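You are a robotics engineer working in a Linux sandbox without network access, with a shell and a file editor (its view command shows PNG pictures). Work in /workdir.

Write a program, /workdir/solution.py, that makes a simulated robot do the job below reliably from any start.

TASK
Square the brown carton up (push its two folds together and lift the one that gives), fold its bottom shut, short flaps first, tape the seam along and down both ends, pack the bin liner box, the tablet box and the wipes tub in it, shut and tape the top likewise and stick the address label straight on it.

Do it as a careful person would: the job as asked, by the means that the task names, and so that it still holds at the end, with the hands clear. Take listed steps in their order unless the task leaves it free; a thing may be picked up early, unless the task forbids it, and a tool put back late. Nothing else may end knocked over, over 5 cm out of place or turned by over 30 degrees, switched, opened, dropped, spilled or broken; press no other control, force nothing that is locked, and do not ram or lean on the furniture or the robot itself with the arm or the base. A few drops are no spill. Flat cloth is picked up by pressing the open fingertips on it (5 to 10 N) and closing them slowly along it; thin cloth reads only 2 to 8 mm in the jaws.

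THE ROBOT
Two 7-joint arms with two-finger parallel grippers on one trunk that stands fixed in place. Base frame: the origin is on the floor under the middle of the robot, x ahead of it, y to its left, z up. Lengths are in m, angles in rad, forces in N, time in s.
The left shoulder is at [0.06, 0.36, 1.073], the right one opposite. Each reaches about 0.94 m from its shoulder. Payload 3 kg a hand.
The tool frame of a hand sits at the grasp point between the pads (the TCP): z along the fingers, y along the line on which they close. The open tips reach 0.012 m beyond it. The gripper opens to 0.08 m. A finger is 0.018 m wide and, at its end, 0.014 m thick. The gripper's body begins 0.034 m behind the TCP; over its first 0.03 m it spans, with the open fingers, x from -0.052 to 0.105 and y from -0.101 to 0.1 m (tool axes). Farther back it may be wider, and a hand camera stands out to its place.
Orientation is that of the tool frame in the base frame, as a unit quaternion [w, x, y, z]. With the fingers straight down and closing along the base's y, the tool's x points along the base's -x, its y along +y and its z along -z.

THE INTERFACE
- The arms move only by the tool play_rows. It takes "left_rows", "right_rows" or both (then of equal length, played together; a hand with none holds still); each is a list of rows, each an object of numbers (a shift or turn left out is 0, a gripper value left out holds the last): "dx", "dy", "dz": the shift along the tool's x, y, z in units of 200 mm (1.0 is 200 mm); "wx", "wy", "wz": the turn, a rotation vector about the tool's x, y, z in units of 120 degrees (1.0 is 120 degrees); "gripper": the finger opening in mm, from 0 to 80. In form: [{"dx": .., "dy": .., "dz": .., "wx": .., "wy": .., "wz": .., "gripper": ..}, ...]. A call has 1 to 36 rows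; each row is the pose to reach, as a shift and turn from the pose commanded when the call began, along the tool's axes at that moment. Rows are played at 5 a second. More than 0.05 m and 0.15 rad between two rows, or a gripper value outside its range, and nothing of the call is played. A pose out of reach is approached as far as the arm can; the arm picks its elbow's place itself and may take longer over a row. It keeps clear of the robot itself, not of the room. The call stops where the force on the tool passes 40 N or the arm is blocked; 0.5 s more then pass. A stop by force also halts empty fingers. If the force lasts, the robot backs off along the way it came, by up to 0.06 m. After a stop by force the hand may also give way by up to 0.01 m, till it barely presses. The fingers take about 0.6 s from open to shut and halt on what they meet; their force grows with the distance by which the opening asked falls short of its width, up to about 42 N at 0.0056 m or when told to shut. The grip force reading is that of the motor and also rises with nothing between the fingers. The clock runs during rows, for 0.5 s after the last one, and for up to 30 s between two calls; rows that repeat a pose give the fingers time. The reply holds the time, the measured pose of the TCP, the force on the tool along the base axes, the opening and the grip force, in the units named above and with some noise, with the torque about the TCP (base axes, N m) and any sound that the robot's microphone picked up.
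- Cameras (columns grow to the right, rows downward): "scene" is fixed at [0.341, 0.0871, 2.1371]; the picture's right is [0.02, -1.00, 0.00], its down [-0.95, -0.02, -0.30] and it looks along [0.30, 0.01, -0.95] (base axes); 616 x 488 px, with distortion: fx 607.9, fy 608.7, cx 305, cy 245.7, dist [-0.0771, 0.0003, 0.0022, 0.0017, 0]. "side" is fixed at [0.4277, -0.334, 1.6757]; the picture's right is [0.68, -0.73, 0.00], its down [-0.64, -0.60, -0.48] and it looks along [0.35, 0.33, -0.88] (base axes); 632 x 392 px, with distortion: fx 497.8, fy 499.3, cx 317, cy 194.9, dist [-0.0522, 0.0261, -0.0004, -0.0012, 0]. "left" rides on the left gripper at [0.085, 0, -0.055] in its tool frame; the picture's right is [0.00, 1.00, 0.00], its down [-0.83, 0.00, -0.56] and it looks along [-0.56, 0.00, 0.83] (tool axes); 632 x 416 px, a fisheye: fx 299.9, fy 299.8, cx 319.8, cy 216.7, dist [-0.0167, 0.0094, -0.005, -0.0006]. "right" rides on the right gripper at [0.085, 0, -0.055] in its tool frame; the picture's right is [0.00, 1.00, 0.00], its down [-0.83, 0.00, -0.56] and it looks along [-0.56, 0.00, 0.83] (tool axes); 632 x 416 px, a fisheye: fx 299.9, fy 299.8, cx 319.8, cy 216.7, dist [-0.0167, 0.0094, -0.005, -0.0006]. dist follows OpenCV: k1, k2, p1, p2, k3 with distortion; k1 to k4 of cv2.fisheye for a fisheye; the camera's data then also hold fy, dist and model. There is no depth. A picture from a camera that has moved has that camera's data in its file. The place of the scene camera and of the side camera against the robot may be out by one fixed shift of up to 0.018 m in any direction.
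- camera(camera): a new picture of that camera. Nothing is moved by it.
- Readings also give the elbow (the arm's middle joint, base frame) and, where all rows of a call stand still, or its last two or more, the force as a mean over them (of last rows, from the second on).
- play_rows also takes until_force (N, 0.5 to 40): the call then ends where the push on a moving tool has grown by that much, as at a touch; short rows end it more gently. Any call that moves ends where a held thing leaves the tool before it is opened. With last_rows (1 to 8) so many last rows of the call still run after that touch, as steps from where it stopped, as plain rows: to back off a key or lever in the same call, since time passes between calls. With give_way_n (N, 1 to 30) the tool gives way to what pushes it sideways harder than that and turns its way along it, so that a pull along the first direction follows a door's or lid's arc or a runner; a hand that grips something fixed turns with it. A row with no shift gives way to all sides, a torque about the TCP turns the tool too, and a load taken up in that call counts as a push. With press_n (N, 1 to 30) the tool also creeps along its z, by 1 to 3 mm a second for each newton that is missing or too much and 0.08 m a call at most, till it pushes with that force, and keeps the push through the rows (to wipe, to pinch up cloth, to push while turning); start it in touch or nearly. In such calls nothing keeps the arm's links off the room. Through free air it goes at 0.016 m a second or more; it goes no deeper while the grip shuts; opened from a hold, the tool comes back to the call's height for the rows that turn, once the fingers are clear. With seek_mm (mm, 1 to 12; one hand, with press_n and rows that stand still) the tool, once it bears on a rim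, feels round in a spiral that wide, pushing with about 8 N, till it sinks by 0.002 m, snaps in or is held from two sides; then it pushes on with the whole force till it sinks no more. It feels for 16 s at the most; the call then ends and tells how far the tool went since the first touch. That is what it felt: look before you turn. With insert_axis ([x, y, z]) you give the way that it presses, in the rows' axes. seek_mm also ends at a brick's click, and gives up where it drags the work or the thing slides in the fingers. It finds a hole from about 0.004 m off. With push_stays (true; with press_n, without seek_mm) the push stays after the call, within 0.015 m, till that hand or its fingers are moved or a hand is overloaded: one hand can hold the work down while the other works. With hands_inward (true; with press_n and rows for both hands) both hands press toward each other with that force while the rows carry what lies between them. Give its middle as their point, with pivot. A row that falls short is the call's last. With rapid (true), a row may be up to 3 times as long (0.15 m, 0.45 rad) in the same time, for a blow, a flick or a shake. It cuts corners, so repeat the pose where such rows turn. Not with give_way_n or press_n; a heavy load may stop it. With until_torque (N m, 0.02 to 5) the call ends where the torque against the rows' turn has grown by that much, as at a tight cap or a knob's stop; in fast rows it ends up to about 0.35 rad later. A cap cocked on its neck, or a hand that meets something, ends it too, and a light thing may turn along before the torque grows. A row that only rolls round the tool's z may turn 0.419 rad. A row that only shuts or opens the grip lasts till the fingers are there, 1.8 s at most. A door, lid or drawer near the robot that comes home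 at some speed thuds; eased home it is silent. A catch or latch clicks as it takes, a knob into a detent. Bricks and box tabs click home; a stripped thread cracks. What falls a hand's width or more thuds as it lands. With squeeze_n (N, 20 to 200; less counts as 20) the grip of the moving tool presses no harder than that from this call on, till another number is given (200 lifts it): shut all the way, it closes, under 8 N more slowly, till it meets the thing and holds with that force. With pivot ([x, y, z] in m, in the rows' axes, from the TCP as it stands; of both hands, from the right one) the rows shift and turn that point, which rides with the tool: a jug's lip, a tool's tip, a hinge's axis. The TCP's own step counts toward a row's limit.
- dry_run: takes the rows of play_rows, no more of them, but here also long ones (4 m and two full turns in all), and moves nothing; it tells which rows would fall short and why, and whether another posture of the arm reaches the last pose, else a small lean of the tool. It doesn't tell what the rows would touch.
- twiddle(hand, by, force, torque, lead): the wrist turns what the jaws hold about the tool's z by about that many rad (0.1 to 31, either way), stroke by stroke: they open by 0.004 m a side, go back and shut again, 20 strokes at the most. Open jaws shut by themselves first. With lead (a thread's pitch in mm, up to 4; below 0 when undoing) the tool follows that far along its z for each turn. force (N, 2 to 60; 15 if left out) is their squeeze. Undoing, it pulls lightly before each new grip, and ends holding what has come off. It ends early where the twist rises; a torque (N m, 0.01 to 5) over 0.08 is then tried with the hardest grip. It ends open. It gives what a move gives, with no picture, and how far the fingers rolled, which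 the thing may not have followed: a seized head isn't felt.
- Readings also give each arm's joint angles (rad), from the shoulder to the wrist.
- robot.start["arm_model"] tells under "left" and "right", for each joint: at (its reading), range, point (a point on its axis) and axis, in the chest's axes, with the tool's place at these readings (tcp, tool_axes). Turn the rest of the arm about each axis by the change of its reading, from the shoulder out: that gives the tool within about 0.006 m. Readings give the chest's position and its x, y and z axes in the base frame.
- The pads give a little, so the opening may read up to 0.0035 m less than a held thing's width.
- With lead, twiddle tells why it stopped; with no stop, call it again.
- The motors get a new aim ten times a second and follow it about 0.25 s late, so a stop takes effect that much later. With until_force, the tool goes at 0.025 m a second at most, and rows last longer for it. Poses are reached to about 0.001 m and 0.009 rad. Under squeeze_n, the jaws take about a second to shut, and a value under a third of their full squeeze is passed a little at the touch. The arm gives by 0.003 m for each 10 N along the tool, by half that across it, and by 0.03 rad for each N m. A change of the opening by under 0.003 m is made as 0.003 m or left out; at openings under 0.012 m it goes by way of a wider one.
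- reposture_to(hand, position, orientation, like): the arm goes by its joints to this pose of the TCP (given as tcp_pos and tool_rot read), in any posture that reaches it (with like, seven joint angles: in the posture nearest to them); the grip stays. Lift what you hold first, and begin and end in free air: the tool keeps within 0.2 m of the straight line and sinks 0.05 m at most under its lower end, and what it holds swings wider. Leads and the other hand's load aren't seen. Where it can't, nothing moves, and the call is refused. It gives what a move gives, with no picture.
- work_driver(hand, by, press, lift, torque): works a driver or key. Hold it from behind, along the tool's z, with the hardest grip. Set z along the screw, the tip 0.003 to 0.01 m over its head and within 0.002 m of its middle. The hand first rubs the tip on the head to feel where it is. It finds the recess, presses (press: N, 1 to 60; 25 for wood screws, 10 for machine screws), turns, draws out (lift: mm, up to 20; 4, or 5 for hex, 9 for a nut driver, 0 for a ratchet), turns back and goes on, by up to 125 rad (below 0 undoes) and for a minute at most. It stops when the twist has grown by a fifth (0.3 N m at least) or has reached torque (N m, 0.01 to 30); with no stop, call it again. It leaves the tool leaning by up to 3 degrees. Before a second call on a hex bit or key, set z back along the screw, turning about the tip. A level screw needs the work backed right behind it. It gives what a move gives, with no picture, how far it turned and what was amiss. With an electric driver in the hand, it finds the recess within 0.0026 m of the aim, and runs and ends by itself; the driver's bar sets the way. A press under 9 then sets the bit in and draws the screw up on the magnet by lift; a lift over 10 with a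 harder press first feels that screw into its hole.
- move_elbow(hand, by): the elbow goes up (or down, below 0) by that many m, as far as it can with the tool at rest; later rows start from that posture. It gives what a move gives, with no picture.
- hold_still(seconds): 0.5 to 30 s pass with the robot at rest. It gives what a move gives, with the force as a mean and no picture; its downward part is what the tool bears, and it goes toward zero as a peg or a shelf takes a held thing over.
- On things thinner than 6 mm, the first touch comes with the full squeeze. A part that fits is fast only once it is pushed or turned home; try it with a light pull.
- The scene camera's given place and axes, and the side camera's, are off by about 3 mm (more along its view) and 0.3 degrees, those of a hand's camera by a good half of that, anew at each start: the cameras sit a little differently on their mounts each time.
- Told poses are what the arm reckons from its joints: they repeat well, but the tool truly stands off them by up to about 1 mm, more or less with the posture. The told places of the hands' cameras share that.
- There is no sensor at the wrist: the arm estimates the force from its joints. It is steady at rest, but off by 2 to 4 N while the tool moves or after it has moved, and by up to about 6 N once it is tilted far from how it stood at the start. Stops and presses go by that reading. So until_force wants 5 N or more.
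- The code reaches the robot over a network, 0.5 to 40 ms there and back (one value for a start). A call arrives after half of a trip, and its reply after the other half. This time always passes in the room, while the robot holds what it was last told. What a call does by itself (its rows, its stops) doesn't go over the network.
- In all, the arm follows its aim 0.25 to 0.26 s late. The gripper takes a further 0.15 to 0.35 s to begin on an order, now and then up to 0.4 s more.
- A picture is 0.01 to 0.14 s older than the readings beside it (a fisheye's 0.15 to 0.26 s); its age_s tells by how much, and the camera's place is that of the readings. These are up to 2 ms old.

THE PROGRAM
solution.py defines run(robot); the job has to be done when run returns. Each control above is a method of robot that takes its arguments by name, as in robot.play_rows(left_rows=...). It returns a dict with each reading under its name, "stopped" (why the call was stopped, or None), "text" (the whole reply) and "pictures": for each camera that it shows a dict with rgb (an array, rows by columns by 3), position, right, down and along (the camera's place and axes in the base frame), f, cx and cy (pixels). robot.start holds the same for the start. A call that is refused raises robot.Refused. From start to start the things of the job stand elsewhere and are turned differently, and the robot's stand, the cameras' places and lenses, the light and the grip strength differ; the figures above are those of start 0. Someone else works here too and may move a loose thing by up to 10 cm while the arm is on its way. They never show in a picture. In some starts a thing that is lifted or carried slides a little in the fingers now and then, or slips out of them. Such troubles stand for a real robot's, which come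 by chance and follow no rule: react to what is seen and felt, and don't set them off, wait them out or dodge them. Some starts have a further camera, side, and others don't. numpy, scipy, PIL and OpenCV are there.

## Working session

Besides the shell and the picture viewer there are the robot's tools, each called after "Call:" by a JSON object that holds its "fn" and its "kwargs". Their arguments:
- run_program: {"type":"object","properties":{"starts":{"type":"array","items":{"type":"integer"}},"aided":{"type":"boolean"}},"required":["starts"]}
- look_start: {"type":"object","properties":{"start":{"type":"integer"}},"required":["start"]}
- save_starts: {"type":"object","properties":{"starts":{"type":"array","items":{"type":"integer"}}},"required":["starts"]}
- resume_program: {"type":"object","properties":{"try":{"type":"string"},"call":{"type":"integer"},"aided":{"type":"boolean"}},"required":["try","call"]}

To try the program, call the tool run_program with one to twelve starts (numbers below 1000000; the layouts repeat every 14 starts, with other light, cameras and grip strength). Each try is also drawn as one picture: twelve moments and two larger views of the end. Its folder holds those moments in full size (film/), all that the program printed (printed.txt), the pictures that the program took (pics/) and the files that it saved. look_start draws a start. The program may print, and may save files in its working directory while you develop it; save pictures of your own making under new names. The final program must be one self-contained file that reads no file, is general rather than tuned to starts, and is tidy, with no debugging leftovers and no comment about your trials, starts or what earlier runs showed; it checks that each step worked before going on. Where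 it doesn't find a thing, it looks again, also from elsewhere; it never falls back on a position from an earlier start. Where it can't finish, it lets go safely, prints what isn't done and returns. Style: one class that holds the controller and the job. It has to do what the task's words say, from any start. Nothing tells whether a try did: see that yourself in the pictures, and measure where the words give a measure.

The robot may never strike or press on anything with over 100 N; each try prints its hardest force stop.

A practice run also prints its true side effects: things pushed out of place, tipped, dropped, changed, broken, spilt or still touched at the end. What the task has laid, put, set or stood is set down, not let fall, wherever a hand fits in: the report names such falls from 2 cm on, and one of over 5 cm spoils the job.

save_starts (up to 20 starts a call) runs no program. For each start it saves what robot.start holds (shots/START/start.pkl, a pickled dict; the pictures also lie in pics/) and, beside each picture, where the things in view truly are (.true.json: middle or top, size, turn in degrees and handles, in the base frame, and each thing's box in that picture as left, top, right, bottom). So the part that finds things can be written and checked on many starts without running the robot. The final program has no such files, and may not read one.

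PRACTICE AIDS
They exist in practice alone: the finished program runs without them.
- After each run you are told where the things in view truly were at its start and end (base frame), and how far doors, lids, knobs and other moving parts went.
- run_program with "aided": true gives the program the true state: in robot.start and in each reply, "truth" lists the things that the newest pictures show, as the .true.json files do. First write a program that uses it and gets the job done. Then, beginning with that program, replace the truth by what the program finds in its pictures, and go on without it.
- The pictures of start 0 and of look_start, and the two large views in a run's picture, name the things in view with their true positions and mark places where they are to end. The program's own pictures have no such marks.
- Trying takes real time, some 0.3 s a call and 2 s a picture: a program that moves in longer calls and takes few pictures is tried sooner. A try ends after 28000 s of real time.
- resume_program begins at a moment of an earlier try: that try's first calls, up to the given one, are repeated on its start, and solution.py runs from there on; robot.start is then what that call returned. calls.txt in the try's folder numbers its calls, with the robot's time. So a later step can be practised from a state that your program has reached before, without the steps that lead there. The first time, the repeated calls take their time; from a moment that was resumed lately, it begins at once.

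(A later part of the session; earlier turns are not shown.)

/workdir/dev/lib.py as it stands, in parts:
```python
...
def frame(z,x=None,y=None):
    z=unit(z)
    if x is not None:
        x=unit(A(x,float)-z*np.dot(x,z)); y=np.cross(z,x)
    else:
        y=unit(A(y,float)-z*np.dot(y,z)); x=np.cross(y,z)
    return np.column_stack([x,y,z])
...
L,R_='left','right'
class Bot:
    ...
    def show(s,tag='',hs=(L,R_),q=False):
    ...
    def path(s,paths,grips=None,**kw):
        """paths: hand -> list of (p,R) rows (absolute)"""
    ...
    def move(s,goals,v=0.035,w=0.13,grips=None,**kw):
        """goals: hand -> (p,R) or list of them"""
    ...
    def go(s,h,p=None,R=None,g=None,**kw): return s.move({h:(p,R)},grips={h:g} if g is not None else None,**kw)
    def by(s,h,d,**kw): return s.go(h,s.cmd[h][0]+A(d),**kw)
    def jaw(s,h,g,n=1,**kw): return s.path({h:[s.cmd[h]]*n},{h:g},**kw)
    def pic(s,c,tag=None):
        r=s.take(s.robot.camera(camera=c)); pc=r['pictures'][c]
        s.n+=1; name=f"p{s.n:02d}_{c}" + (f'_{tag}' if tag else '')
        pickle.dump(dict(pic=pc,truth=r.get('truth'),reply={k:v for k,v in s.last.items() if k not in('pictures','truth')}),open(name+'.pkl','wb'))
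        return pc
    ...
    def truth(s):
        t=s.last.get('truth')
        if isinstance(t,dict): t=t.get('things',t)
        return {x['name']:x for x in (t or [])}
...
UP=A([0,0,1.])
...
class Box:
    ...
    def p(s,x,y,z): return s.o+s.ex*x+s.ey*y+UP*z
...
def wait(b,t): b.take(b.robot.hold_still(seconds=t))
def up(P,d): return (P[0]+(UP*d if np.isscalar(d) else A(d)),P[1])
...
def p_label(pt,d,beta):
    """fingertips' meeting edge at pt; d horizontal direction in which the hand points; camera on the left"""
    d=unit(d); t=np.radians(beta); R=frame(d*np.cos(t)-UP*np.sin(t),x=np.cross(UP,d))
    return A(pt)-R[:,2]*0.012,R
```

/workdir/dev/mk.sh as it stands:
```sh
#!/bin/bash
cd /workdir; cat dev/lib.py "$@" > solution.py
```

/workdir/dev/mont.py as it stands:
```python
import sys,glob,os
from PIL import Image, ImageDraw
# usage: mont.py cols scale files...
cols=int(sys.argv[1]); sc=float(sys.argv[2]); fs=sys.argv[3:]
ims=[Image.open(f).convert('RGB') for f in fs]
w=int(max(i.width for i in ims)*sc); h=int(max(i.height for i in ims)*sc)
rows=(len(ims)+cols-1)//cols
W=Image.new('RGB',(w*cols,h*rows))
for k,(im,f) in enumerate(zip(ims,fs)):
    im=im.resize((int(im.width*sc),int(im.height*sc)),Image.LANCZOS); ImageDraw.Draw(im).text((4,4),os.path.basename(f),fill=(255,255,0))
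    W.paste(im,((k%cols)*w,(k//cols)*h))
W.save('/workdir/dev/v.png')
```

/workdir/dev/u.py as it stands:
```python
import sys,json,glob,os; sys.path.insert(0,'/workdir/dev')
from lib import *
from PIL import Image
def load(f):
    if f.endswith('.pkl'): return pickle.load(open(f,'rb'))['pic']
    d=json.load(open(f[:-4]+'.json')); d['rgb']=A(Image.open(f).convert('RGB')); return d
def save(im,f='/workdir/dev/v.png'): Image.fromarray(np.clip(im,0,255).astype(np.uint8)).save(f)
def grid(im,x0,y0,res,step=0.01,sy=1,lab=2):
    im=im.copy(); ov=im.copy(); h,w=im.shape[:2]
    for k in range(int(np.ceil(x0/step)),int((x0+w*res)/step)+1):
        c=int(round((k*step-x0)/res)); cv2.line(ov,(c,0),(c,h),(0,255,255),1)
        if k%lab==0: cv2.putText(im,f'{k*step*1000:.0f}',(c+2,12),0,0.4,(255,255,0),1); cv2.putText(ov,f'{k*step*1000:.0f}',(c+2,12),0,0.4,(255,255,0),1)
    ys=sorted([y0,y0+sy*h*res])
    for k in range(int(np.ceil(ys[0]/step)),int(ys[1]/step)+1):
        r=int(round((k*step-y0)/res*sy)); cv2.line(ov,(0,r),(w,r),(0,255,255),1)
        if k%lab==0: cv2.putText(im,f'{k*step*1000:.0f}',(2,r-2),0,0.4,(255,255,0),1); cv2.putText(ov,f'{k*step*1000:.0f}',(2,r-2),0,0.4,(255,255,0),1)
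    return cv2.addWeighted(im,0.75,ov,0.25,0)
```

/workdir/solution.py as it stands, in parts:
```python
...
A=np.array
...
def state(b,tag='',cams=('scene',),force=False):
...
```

View /workdir/dev/v.png

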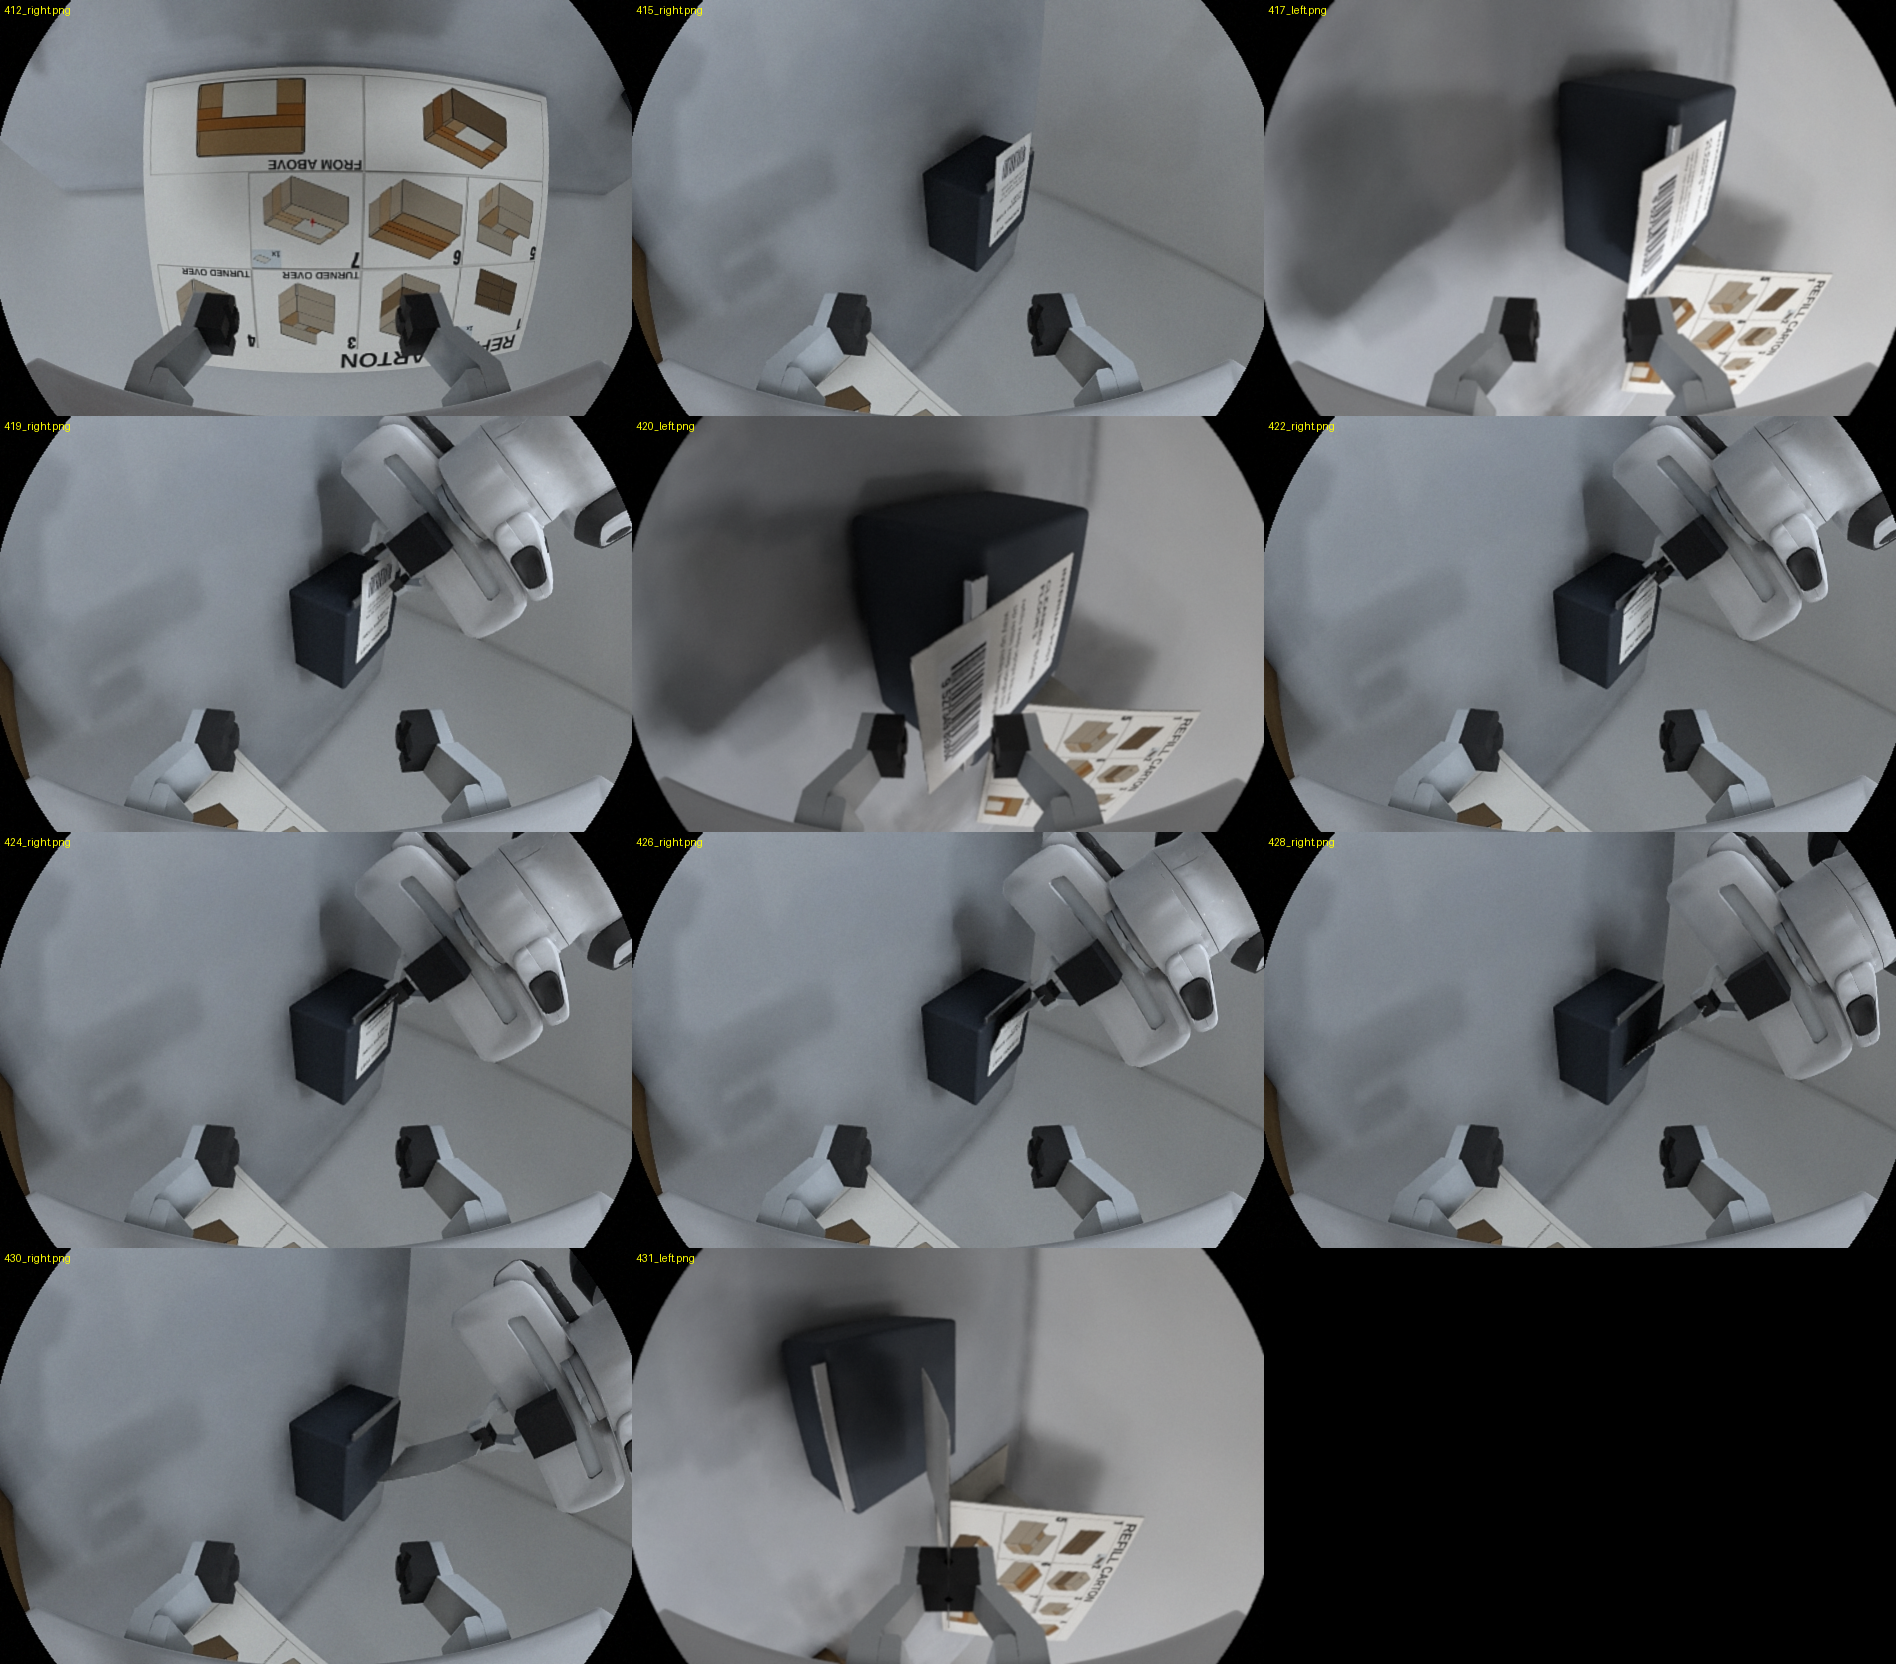

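```bash
cd /workdir; python3 - <<'E'
import sys; sys.path.insert(0,'dev')
from u import *
a=load('runs/043_start0/pics/412_right.png')['rgb'][60:300,170:540][::-1,::-1]
save(cv2.resize(a,None,fx=4,fy=4,interpolation=cv2.INTER_CUBIC))
import pickle,glob
for f in sorted(glob.glob('runs/043_start0/*.pkl'))[:4]:
    T=pickle.load(open(f,'rb')).get('truth')
    if isinstance(T,dict): T=T['things']
    for t in T or []:
        if 'carton' not in t['name']: print(t)
E
```

```text
{'name': 'address label', 'centre': [0.875, 0.31, 0.825], 'size': [0.076, 0.114, 0.0], 'yaw': -90.0, 'tilt': 0, 'foot_top_z': [0.824, 0.826]}
{'name': 'leaflet', 'centre': [1.099, -0.08, 0.883], 'size': [0.42, 0.193, 0.265], 'yaw': -90.0, 'tilt': 0, 'foot_top_z': [0.75, 1.015]}
{'name': 'red tape gun', 'centre': [0.75, -0.386, 0.779], 'size': [0.307, 0.125, 0.058], 'yaw': 10.0, 'tilt': 0, 'foot_top_z': [0.75, 0.808], 'handles': [[0.661, -0.419, 0.779]]}
{'name': 'address label', 'centre': [0.875, 0.31, 0.825], 'size': [0.076, 0.114, 0.0], 'yaw': -90.0, 'tilt': 0, 'foot_top_z': [0.824, 0.826]}
{'name': 'label feeder', 'centre': [0.901, 0.31, 0.787], 'size': [0.12, 0.118, 0.075], 'yaw': -90.0, 'tilt': 0, 'foot_top_z': [0.75, 0.825]}
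{'name': 'leaflet', 'centre': [1.099, -0.08, 0.883], 'size': [0.42, 0.193, 0.265], 'yaw': -90.0, 'tilt': 0, 'foot_top_z': [0.75, 1.015]}
{'name': 'address label', 'centre': [0.875, 0.31, 0.825], 'size': [0.076, 0.114, 0.0], 'yaw': -90.0, 'tilt': 0, 'foot_top_z': [0.824, 0.826]}
{'name': 'label feeder', 'centre': [0.901, 0.31, 0.787], 'size': [0.12, 0.118, 0.075], 'yaw': -90.0, 'tilt': 0, 'foot_top_z': [0.75, 0.825]}
{'name': 'leaflet', 'centre': [1.099, -0.08, 0.883], 'size': [0.42, 0.193, 0.265], 'yaw': -90.0, 'tilt': 0, 'foot_top_z': [0.75, 1.015]}
{'name': 'address label', 'centre': [0.875, 0.31, 0.825], 'size': [0.076, 0.114, 0.0], 'yaw': -90.0, 'tilt': 0, 'foot_top_z': [0.824, 0.826]}
{'name': 'label feeder', 'centre': [0.901, 0.31, 0.787], 'size': [0.12, 0.118, 0.075], 'yaw': -90.0, 'tilt': 0, 'foot_top_z': [0.75, 0.825]}
{'name': 'leaflet', 'centre': [1.099, -0.08, 0.883], 'size': [0.42, 0.193, 0.265], 'yaw': -90.0, 'tilt': 0, 'foot_top_z': [0.75, 1.015]}
```

View /workdir/dev/v.png

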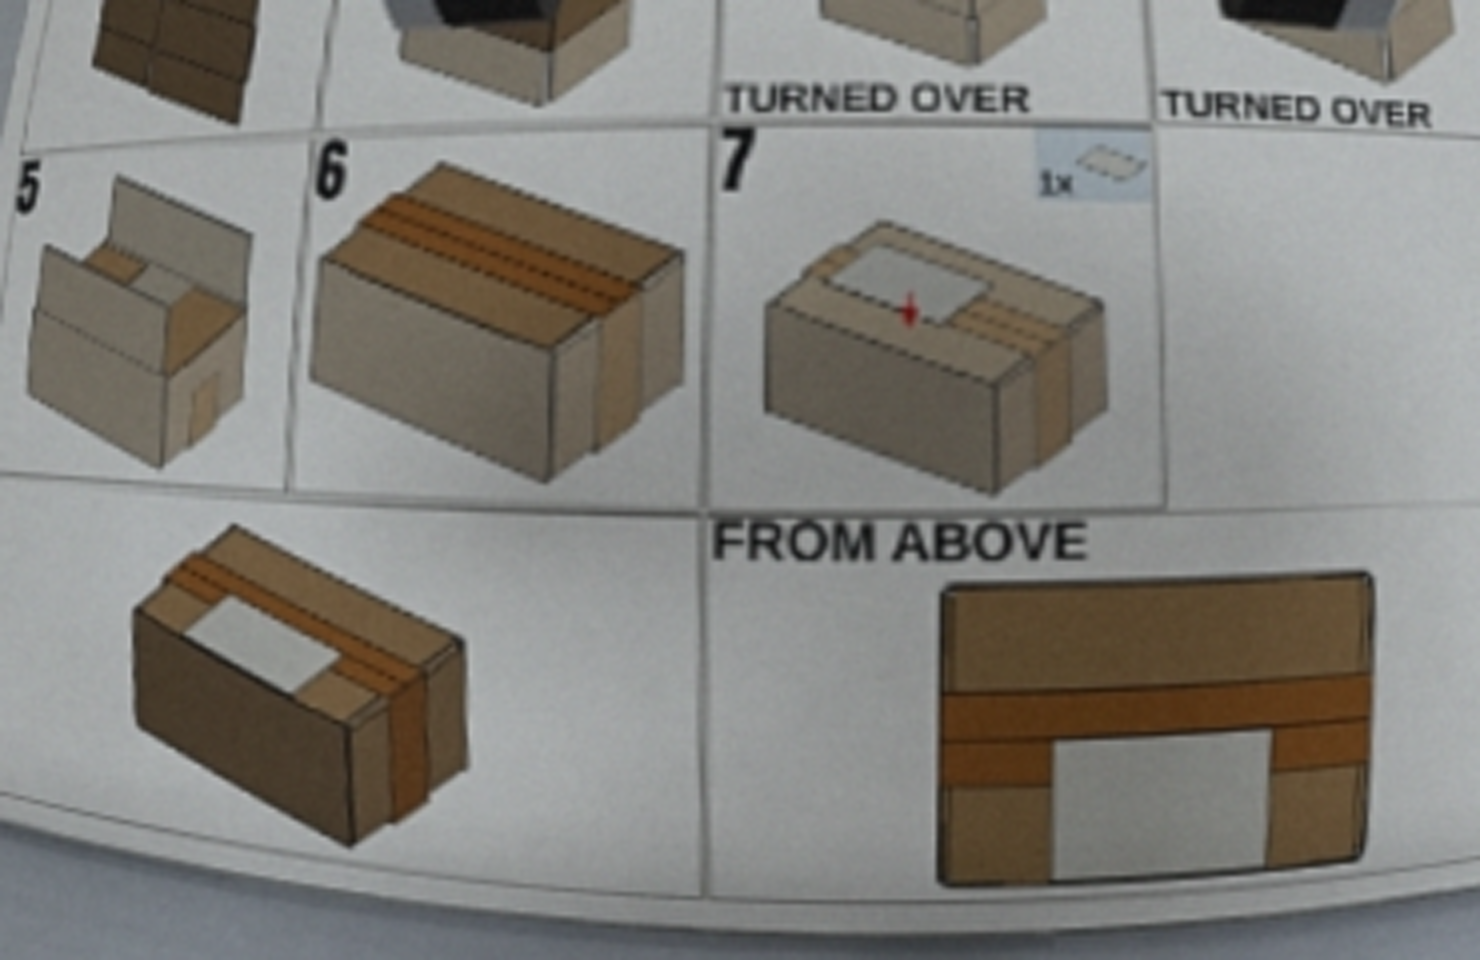

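```bash
cd /workdir
tail -1 runs/043_start0/calls.txt
cat > dev/e1.py <<'E'
def run(robot):
    b=Bot(robot); B=Box([0.666,-0.077],92.0,0.8525); d=-B.ey; F=B.p(0.037,-0.057,0.002)
    def lab(t):
        b.pic('side'); b.pic('right'); T=b.truth().get('address label'); b.show(t,[L]); print('   ',T and (T['centre'],T['yaw'],T['tilt'],T['foot_top_z']))
    b.by(R_,[-0.05,-0.2,0.15]); b.go(R_,[0.69,-0.24,0.93],frame([0,1,-0.75],x=[1,0,0]) if 0 else frame([0,1,-0.3],x=[0,0,1])); b.show('look',[R_])
    b.by(L,UP*0.08); b.move({L:p_label(F-d*0.077+UP*0.09,d,30)}); wait(b,1); lab('hang')
    for dx,dz,be in ((0.077,0.064,30),(0.086,0.05,38),(0.092,0.038,48),(0.094,0.03,55)):
        b.move({L:p_label(F-d*dx+UP*dz,d,be)},v=0.004,w=0.05); lab(f'{dz}')
    b.jaw(L,14); lab('open')
    b.by(L,-d*0.03+UP*0.02,v=0.004); lab('out')
    b.by(L,-d*0.03+UP*0.08); lab('away')
E
dev/mk.sh dev/e1.py
```

```text
361 650.2 s camera
```

Call:
{"fn": "resume_program", "kwargs": {"try": "043_start0", "call": 361, "aided": true}}

```text
start 0: the program ran to its end; ended at 672 s after 28 calls; force stops 1, the hardest at 40 N; side effects: none; picture: runs/044_start0/film.png
truly, at the start (base frame, m): brown carton middle [0.74, 0.025, 0.752], turned -90.0 degrees; bin liner box middle [0.708, 0.396, 0.772], turned 97.0 degrees; brown carton inside top [0.695, 0.025, 0.828], turned -90.0 degrees; tablet box middle [0.768, 0.261, 0.775], turned -127.0 degrees; wipes tub middle [0.607, 0.333, 0.785], turned 42.0 degrees; address label middle [0.875, 0.31, 0.825], turned -90.0 degrees; brown carton back bottom flap middle [0.651, -0.125, 0.761], turned to 0.0 degrees (shut 90.0, open 0.0); brown carton front bottom flap middle [0.651, 0.025, 0.752], turned to 0.0 degrees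 (shut 90.0, open 0.0); brown carton left bottom flap middle [0.655, 0.06, 0.758], turned to 0.0 degrees (shut 90.0, open 0.0)
truly, at the end (base frame, m): brown carton middle [0.669, -0.153, 0.802], turned -177.0 degrees; address label middle [0.659, -0.04, 0.855], turned -87.0 degrees; brown carton front top flap middle [0.667, -0.115, 0.853], turned to 90.2 degrees (shut 90.0, open 0.0); brown carton right top flap middle [0.588, -0.078, 0.849], turned to 89.9 degrees (shut 90.0, open 0.0); brown carton back top flap middle [0.657, -0.038, 0.853], turned to 90.1 degrees (shut 90.0, open 0.0); brown carton left top flap middle [0.736, -0.074, 0.849], turned to 89.9 degrees (shut 90.0, open 0.0); brown carton right wall middle [0.55, -0.082, 0.802], turned to 87.5 degrees (shut 90.0, open 0.0); brown carton back wall middle [0.655, 0.0, 0.802], turned to 92.5 degrees (shut 90.0, open 0.0); red tape gun middle [0.75, -0.386, 0.779], turned 10.0 degrees; brown carton left wall middle [0.774, -0.071, 0.802], turned to 87.5 degrees (shut 90.0, open 0.0); leaflet middle [1.099, -0.08, 0.883], turned -90.0 degrees
truly, parts that move: brown carton back bottom flap turns from 90 (shut) to 0 (open) degrees: 0 at the start, 0 to 0 on the way, 0 at the end; brown carton front bottom flap turns from 90 (shut) to 0 (open) degrees: 0 at the start, 0 to 0 on the way, 0 at the end; brown carton left bottom flap turns from 90 (shut) to 0 (open) degrees: 0 at the start, 0 to 0 on the way, 0 at the end; brown carton front top flap turns from 90 (shut) to 0 (open) degrees: 90.3 at the start, 90.2 to 90.3 on the way, 90.2 at the end; brown carton back top flap turns from 90 (shut) to 0 (open) degrees: 90.3 at the start, 90.1 to 90.3 on the way, 90.1 at the end; brown carton right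 top flap turns from 90 (shut) to 0 (open) degrees: 90 at the start, 89.9 to 90 on the way, 89.9 at the end; brown carton back wall turns from 90 (shut) to 0 (open) degrees: 92.5 at the start, 92.5 to 92.5 on the way, 92.5 at the end; brown carton right wall turns from 90 (shut) to 0 (open) degrees: 87.5 at the start, 87.5 to 87.5 on the way, 87.5 at the end
look t=656 |r [690 -240 930] e[0.3 0.2 0.3] F[-2.6 -1.4 -0.7] w59.9
hang t=661 |l [635 -41 951] e[1.1 0.2 0.8] F[-0.4 -0.2 3.1] w0.2
    ([0.681, -0.04, 0.914], -88.0, 43, [0.877, 0.95])
0.064 t=663 |l [636 -41 926] e[1.3 0.5 1.0] F[0.0 -1.1 4.1] w0.2
    ([0.682, -0.04, 0.89], -88.0, 41, [0.855, 0.925])
0.05 t=665 |l [628 -41 912] e[1.2 -0.0 0.6] F[1.6 -0.3 2.3] w0.2
    ([0.678, -0.04, 0.883], -88.0, 30, [0.855, 0.912])
0.038 t=666 |l [623 -42 902] e[1.1 0.0 0.4] F[-0.2 -0.2 1.6] w0.2
    ([0.674, -0.041, 0.878], -88.0, 22, [0.855, 0.9])
0.03 t=667 |l [621 -42 895] e[0.4 -0.1 0.8] F[0.0 1.2 1.3] w0.2
    ([0.671, -0.041, 0.874], -88.0, 10, [0.855, 0.893])
open t=669 |l [621 -42 895] e[0.3 -0.0 0.7] F[0.4 0.9 1.1] w14.3
    ([0.667, -0.04, 0.872], -87.0, 6, [0.855, 0.889])
out t=671 |l [592 -43 915] e[0.7 -0.6 0.5] F[1.5 0.1 -0.8] w14.3
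    ([0.659, -0.04, 0.855], -87.0, 0, [0.855, 0.855])
away t=672 |l [561 -44 995] e[-0.1 -0.3 0.9] F[0.4 0.2 0.7] w14.3
    ([0.659, -0.04, 0.855], -87.0, 0, [0.855, 0.855])
```

```bash
cd /workdir; cd runs/044_start0/pics; python3 /workdir/dev/mont.py 3 1.0 $(ls *right.png | grep -v ^000| tail -8) $(ls *side.png | tail -1)
```

```text
(no output)
```

View /workdir/dev/v.png

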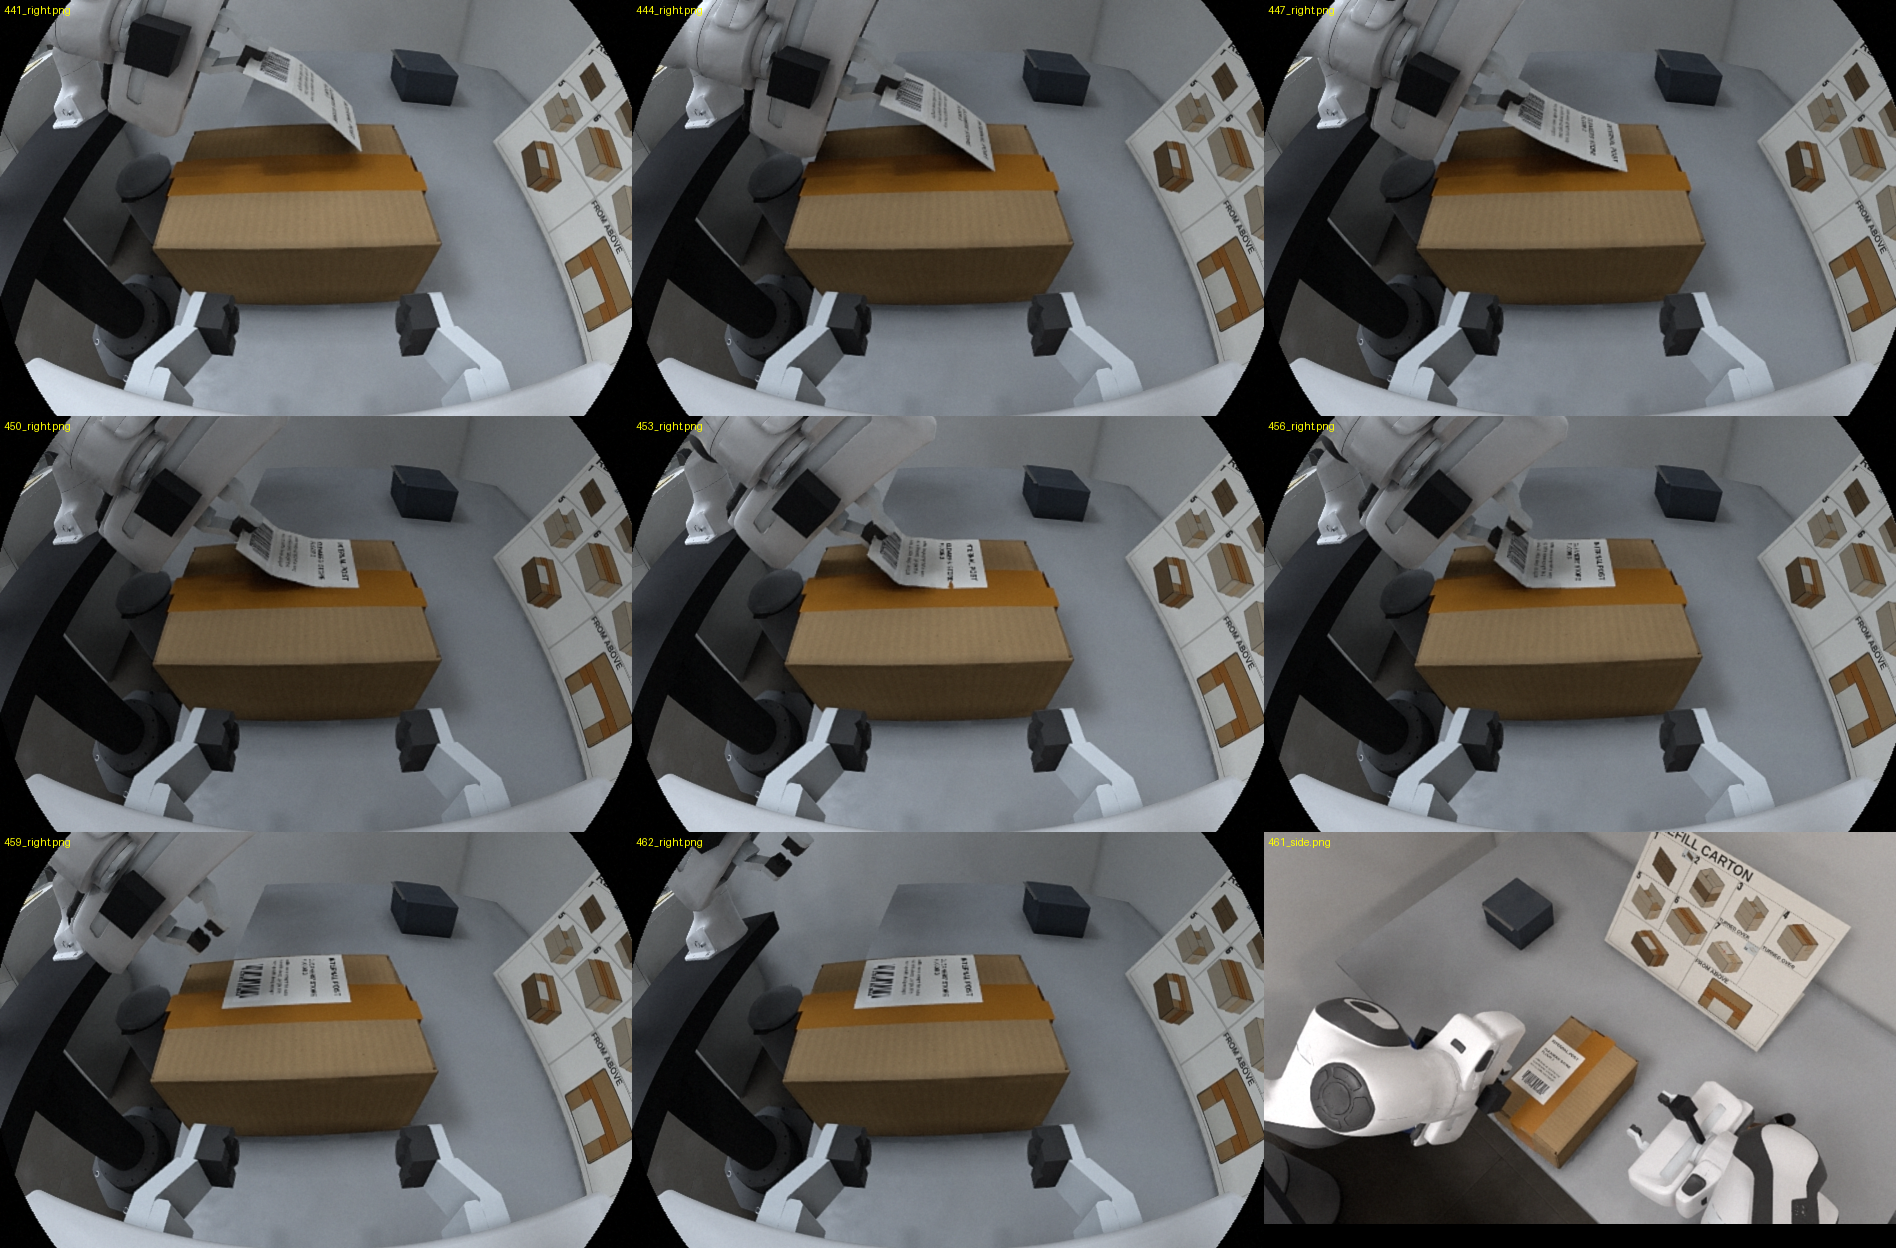

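```bash
cd /workdir
python3 - <<'E'
import pickle,json,glob,numpy as np
np.set_printoptions(precision=3,suppress=True,linewidth=200)
for i in range(14):
    s=pickle.load(open(f'shots/{i}/start.pkl','rb'))
    T={}
    for f in glob.glob(f'shots/{i}/pics/*.true.json'):
        d=json.load(open(f))
        for t in (d['things'] if isinstance(d,dict) else d): T[t['name']]=t
    g=lambda n:(np.array(T[n]['centre']),T[n]['yaw']) if n in T else None
    print(i,np.array(s['chest position']),np.array(s['left_tcp_pos']),np.array(s['right_tcp_pos']),np.array(s['left_tool_rot']),list(s['pictures']),np.array(s['pictures']['scene']['position']))
    print('    ',*[f"{n.split()[-2][:3]} {g(n)[0]} {g(n)[1]:.0f}" for n in ('brown carton','bin liner box','tablet box','wipes tub','address label','red tape gun') if n in T], T.get('leaflet',{}).get('centre'))
print([k for k in s if k not in('pictures','arm_model')])
E
```

```text
0 [-0.     0.     1.073] [0.52  0.427 1.03 ] [ 0.408 -0.048  1.083] [0. 0. 1. 0.] ['scene', 'right', 'left', 'side'] [0.341 0.087 2.137]
     bro [0.74  0.025 0.752] -90 lin [0.708 0.396 0.772] 97 tab [0.768 0.261 0.775] -127 wip [0.607 0.333 0.785] 42 add [0.875 0.31  0.825] -90 None
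1 [ 0.    -0.     1.073] [0.45  0.31  1.085] [ 0.664 -0.121  1.053] [0. 0. 1. 0.] ['scene', 'right', 'left', 'side'] [0.848 0.102 1.797]
     bro [0.74  0.025 0.752] -90 lin [0.655 0.329 0.772] 119 tab [0.798 0.194 0.775] -126 wip [0.719 0.227 0.785] 177 add [0.875 0.31  0.825] -90 None
2 [ 0.    -0.     1.073] [0.561 0.407 1.082] [ 0.596 -0.111  1.098] [0.    0.001 1.    0.   ] ['scene', 'right', 'left', 'side'] [0.8   0.29  1.798]
     bro [ 0.668 -0.035  0.752] -60 lin [0.729 0.339 0.772] 157 tab [0.764 0.22  0.775] -75 wip [0.843 0.211 0.785] 99 add [0.853 0.32  0.825] -87 None
3 [-0.     0.     1.073] [0.567 0.344 1.072] [ 0.618 -0.125  1.058] [0.    0.001 1.    0.   ] ['scene', 'right', 'left', 'side'] [0.472 0.069 1.708]
     bro [ 0.652 -0.002  0.752] 74 lin [0.676 0.429 0.772] -156 tab [0.818 0.35  0.775] 46 wip [0.628 0.339 0.785] -97 add [0.928 0.32  0.825] -101 None
4 [-0.    -0.     1.073] [0.482 0.273 1.046] [ 0.505 -0.096  1.054] [0. 0. 1. 0.] ['scene', 'right', 'left', 'side'] [0.55  0.164 1.753]
     bro [0.739 0.019 0.752] -110 lin [0.675 0.335 0.772] 75 tab [0.761 0.21  0.775] -21 wip [0.634 0.221 0.785] -86 add [0.88  0.338 0.825] -78 None
5 [0.    0.    1.073] [0.524 0.345 1.081] [ 0.656 -0.182  1.015] [0. 0. 1. 0.] ['scene', 'right', 'left', 'side'] [0.36  0.087 1.776]
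     bro [0.705 0.005 0.752] -93 lin [0.695 0.293 0.772] 153 tab [0.928 0.144 0.775] 61 wip [0.607 0.204 0.785] -92 add [0.857 0.331 0.825] -60 tap [ 0.758 -0.416  0.779] 24 None
6 [ 0.    -0.     1.073] [0.508 0.319 1.074] [ 0.481 -0.064  1.038] [ 0.001 -0.001  1.    -0.001] ['scene', 'right', 'left', 'side'] [0.444 0.052 1.833]
     bro [0.646 0.101 0.752] -79 lin [0.702 0.341 0.772] 162 tab [0.812 0.156 0.775] -143 wip [0.591 0.268 0.785] -71 add [0.831 0.295 0.825] -81 None
7 [-0.     0.     1.073] [0.459 0.275 1.059] [ 0.669 -0.17   1.093] [ 0.    -0.001  1.    -0.001] ['scene', 'right', 'left', 'side'] [0.592 0.045 1.793]
     lin [0.742 0.263 0.772] -175 tab [0.892 0.251 0.775] 127 wip [0.637 0.224 0.785] 139 add [0.775 0.393 0.825] -63 tap [ 0.809 -0.4    0.779] 21 None
8 [-0.     0.     1.073] [0.412 0.354 1.016] [ 0.481 -0.069  1.01 ] [0. 0. 1. 0.] ['scene', 'right', 'left', 'side'] [ 0.495 -0.058  1.744]
     bro [0.653 0.035 0.752] -91 lin [0.627 0.339 0.772] -10 tab [0.71  0.445 0.775] -8 wip [0.618 0.255 0.785] -163 add [0.791 0.294 0.825] -88 None
9 [-0.    -0.     1.073] [0.559 0.312 1.09 ] [ 0.516 -0.147  1.083] [0. 0. 1. 0.] ['scene', 'right', 'left', 'side'] [0.559 0.191 1.729]
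     bro [ 0.732 -0.021  0.752] -92 lin [0.76  0.286 0.772] -50 tab [0.76  0.159 0.775] 72 wip [0.586 0.172 0.785] -101 add [0.935 0.221 0.825] -111 None
10 [0.    0.    1.073] [0.473 0.253 1.046] [ 0.506 -0.128  1.072] [0.    0.001 1.    0.   ] ['scene', 'right', 'left', 'side'] [0.744 0.105 1.813]
     bro [ 0.668 -0.026  0.752] -93 lin [0.742 0.334 0.772] -53 tab [0.717 0.171 0.775] -47 wip [0.622 0.192 0.785] -139 add [0.851 0.253 0.825] -91 None
11 [0.    0.    1.073] [0.559 0.377 1.105] [ 0.406 -0.062  1.115] [0.    0.001 1.    0.   ] ['scene', 'right', 'left', 'side'] [0.532 0.379 1.794]
     bro [0.683 0.018 0.752] -90 lin [0.695 0.217 0.772] -25 tab [0.757 0.425 0.775] -90 wip [0.592 0.198 0.785] 127 add [0.875 0.31  0.825] -90 None
12 [-0.    -0.     1.073] [0.416 0.309 1.053] [ 0.544 -0.148  1.017] [ 0.    -0.001  1.     0.   ] ['scene', 'right', 'left', 'side'] [0.422 0.193 1.832]
     lin [0.84  0.412 0.772] -102 tab [0.767 0.232 0.775] -97 wip [0.628 0.227 0.785] -112 add [0.917 0.241 0.825] -97 None
13 [-0.    -0.     1.073] [0.502 0.211 1.092] [ 0.563 -0.256  1.104] [0. 0. 1. 0.] ['scene', 'right', 'left', 'side'] [ 0.445 -0.027  1.746]
     bro [ 0.711 -0.105  0.752] -83 lin [0.743 0.15  0.772] 139 tab [0.583 0.156 0.775] 70 wip [0.654 0.302 0.785] -14 add [0.953 0.193 0.825] -68 None
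['stopped', 'text', 'time', 'left_tcp_pos', 'left_tool_rot', 'left_force', 'left_ft_torque', 'left_gripper_width', 'left_grip_force', 'left_joint angles', 'left_elbow', 'right_tcp_pos', 'right_tool_rot', 'right_force', 'right_ft_torque', 'right_gripper_width', 'right_grip_force', 'right_joint angles', 'right_elbow', 'chest position', 'chest axes']
```

```bash
cd /workdir; cat runs/*/printed.txt | grep ">>" | sed 's/[0-9.]\+/N/g' | sort | uniq -c | sort -rn | cut -c1-330 | head -20; python3 - <<'E'
import pickle,glob
seen=set()
for f in sorted(glob.glob('runs/*/*.pkl')):
    r=pickle.load(open(f,'rb')).get('reply',{})
    if r.get('stopped') and r['stopped'][:30] not in seen: seen.add(r['stopped'][:30]); print(f,r['stopped'])
s=pickle.load(open('shots/0/start.pkl','rb')); print(s['arm_model']['left'])
E
grep -h "reach\|stopped" runs/00*/printed.txt runs/01*/printed.txt | cut -c1-500 | sort | uniq | head -8
```

```text
     19    >> stops so far: N, the hardest at N N
     16    >> heard: rip
      6    >> stopped in row N (right hand): the force on the tool changed by as much as was asked; the commanded pose now l
      6    >> right joints allow a turn about the tool's z of: [N, -N]
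      3    >> stopped in row N (right hand): the force on the tool passed its limit at N N (the readings are from after the
      3    >> stopped in row N (right hand): the force on the tool passed its limit at N N (the readings are from after th
      3    >> stopped in row N (left hand): the force on the tool passed its limit at N N (the readings are from after the 
      3    >> stopped in row N (left hand): the force on the tool passed its limit at N N (the readings are from after the
      3    >> heard: snap
      3    >> heard: rip, rip, rip
      2    >> stopped in row N (right hand): the force on the tool changed by as much as was asked; the commanded pose now lies on the row's line, as far along as the tool got
      2    >> right hand out of reach, approached as far as the arm can: row N (row N: the arm is stretched; short by N m and N rad)
      2    >> right hand out of reach, approached as far as the arm can: row N (row N: joint N at its end (N is at the shoul
      2    >> left joints allow a turn about the tool's z of: [N, -N]
      2    >> left hand out of reach, approached as far as the arm can: row N (row N: joint N, N at its end (N is at the sho
      2    >> heard: snap, rip
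      1    >> stopped in row N (right hand): the force on the tool passed its limit at N N (the readings are from after the stop); the commanded pose is now the measured one
      1    >> stopped in row N (left hand): the force on the tool changed by as much as was asked; the commanded pose now lies on the row's line, as far along as the tool got
      1    >> left hand out of reach, approached as far as the arm can: row N (row N: the arm is stretched; short by N m and N rad)
      1    >> heard: snap, rip, rip
{'at': [-0.17994, -0.19705, 0.03526, 2.40506, 0.00838, 0.93358, -0.15045], 'range': [[-2.86234, 2.86234], [-1.72788, 1.72788], [-2.86234, 2.86234], [0.10472, 3.03687], [-2.86234, 2.86234], [-0.57596, 3.12414], [-3.64774, 2.07694]], 'point': [[0.06, 0.36, 0.0], [0.06, 0.36, 0.0], [-0.0009, 0.3489, 0.3099], [0.0792, 0.3605, 0.326], [0.433, 0.4135, 0.1638], [0.433, 0.4135, 0.1638], [0.52, 0.4267, 0.0568]], 'axis': [[0.0, 0.0, -1.0], [-0.179, 0.9839, 0.0], [0.1926, 0.035, -0.9807], [-0.1449, 0.9894, 0.0069], [-0.7946, -0.1205, 0.5951], [-0.1498, 0.9887, 0.0001], [0.0001, -0.0001, 1.0]], 'slides': [False, False, False, False, False, False, False], 'tcp': [0.52, 0.4267, -0.0432], 'tool_axes': [[-1.0, 0.0001, 0.0001], [0.0001, 1.0, 0.0001], [-0.0001, 0.0001, -1.0]]}
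   >> left hand out of reach, approached as far as the arm can: row 14 (row 14: the arm is stretched; short by 0.034 m and 0.035 rad)
   >> right hand out of reach, approached as far as the arm can: row 13 (row 13: the arm is stretched; short by 0.01 m and 0.035 rad)
   >> right hand out of reach, approached as far as the arm can: row 4 (row 4: the arm is stretched; short by 0.028 m and 0.035 rad)
   >> stopped in row 11 (left hand): the force on the tool passed its limit at 40 N (the readings are from after the
   >> stopped in row 11 (right hand): the force on the tool changed by as much as was asked; the commanded pose now lies on the row's line, as far along as the tool got
   >> stopped in row 16 (right hand): the force on the tool passed its limit at 51 N (the readings are from after th
   >> stopped in row 2 (left hand): the force on the tool passed its limit at 40 N (the readings are from after the 
   >> stopped in row 2 (right hand): the force on the tool passed its limit at 53 N (the readings are from after the
```

```bash
mkdir -p /workdir/dev/data; cd /workdir; cat > dev/ctl.py <<'E'
import cv2
import numpy as np
from scipy.spatial.transform import Rotation
LEFT, RIGHT = "left", "right"
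SIDE = {LEFT: 1, RIGHT: -1}
X, Y, UP = np.eye(3)
DOWN = np.diag([-1.0, 1.0, -1.0])
TABLE = 0.75
def unit(v): return np.asarray(v, float) / np.linalg.norm(v)
def turn(axis, degrees): return Rotation.from_rotvec(np.asarray(axis) * np.radians(degrees)).as_matrix()
def facing(z, x):
    z = unit(z); x = unit(x - z * np.dot(x, z)); return np.column_stack([x, np.cross(z, x), z])
def split(hand, R):
    x, y, z, w = Rotation.from_matrix(R @ DOWN).as_quat()
    twist = SIDE[hand] * (110 - (110 - SIDE[hand] * np.degrees(2 * np.arctan2(z, w))) % 360)
    return np.r_[Rotation.from_matrix(R @ DOWN @ turn(UP, -twist)).as_rotvec()[:2], np.radians(twist)]
def join(a): return Rotation.from_rotvec([a[0], a[1], 0]).as_matrix() @ turn(UP, np.degrees(a[2])) @ DOWN
class Ctl:
    def __init__(self, robot):
        self.robot = robot; self.state = dict(robot.start); self.aim = {h: self.pose(h) for h in SIDE}; self.n=0
    def pose(self, hand):
        w, x, y, z = self.state[hand + "_tool_rot"]
        return np.array(self.state[hand + "_tcp_pos"]), Rotation.from_quat([x, y, z, w]).as_matrix()
    def play(self, paths, grips=None, step=0.045, swing=0.14, **options):
        count = max(map(len, paths.values()))
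        ways = {h: [(p, split(h, R)) for p, R in [self.aim[h], *path] + path[-1:] * (count - len(path))] for h, path in paths.items()}
        poses = {h: [] for h in paths}
        for i in range(count):
            legs = {h: (way[i + 1][0] - way[i][0], way[i + 1][1] - way[i][1]) for h, way in ways.items()}
            n = int(max(max(np.linalg.norm(d) / step, (np.hypot(*a[:2]) + abs(a[2])) / swing) for d, a in legs.values())) + 1
            for h, (d, a) in legs.items():
                poses[h] += [(ways[h][i][0] + d * k / n, join(ways[h][i][1] + a * k / n)) for k in range(1, n + 1)]
        for first in range(0, len(poses[h]), 36):
            rows = {}
            for h in paths:
                p0, R0 = self.aim[h]; grip = {"gripper": float(grips[h])} if h in (grips or {}) else {}
                rows[h + "_rows"] = [dict(zip(("dx", "dy", "dz", "wx", "wy", "wz"), np.r_[R0.T @ (p - p0) / 0.2, Rotation.from_matrix(R0.T @ R).as_rotvec(degrees=True) / 120].tolist()), **grip) for p, R in poses[h][first:first + 36]]
            r = self.robot.play_rows(**rows, **options); self.state.update(r)
            cut = r["stopped"] or "out of reach" in r["text"]
            for h in paths: self.aim[h] = self.pose(h) if cut else poses[h][first:first + 36][-1]
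            if cut: print('CUT',repr(r['stopped']),[l for l in r['text'].split('\n') if 'reach' in l]); break
    def pic(self,c,tag):
        import pickle
        r=self.robot.camera(camera=c); self.n+=1
        pickle.dump(dict(pic=r['pictures'][c],truth=r.get('truth'),reply={k:v for k,v in self.state.items() if k not in('pictures','truth')}),open(f'p{self.n:02d}_{c}_{tag}.pkl','wb'))
        t=r.get('truth'); t=t['things'] if isinstance(t,dict) else t
        self.T.update({x['name']:x for x in t})
def run(robot):
    c=Ctl(robot); c.T={}; A=np.array; S=turn(Y,-8)@DOWN
    c.play({LEFT:[(A([0.6,0.28,1.10]),S)],RIGHT:[(A([0.6,-0.40,1.10]),S)]},{LEFT:80,RIGHT:80})
    c.pic(LEFT,'goods'); c.pic(RIGHT,'gun'); c.pic('scene','all')
    c.play({RIGHT:[(A([0.58,-0.06,1.10]),DOWN)]}); c.pic(RIGHT,'flat')
    T0=dict(c.T)
    g=c.T['red tape gun']; R=turn(UP,g['yaw'])
    c.play({RIGHT:[(A(g['handles'][0])+R@[0.048,0,0.15],R@DOWN)]}); c.pic(RIGHT,'gunhover')
    for n in ('bin liner box','tablet box','wipes tub','address label'):
        t=c.T[n]; p=A(t['centre']); p[2]=0.93; p[0]=min(p[0],0.8)
        c.play({LEFT:[(p,DOWN)]}); c.pic(LEFT,n.split()[-2])
    c.play({LEFT:[(A([0.6,0.28,1.10]),S)],RIGHT:[(A([0.58,-0.06,1.10]),DOWN)]}); c.pic(LEFT,'goods'); c.pic(RIGHT,'flat')
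    print([(n,t['centre'],c.T[n]['centre']) for n,t in T0.items() if np.linalg.norm(A(t['centre'])-c.T[n]['centre'])>0.005], c.T.get('leaflet'))
E
cp dev/ctl.py solution.py
```

```text
(no output)
```

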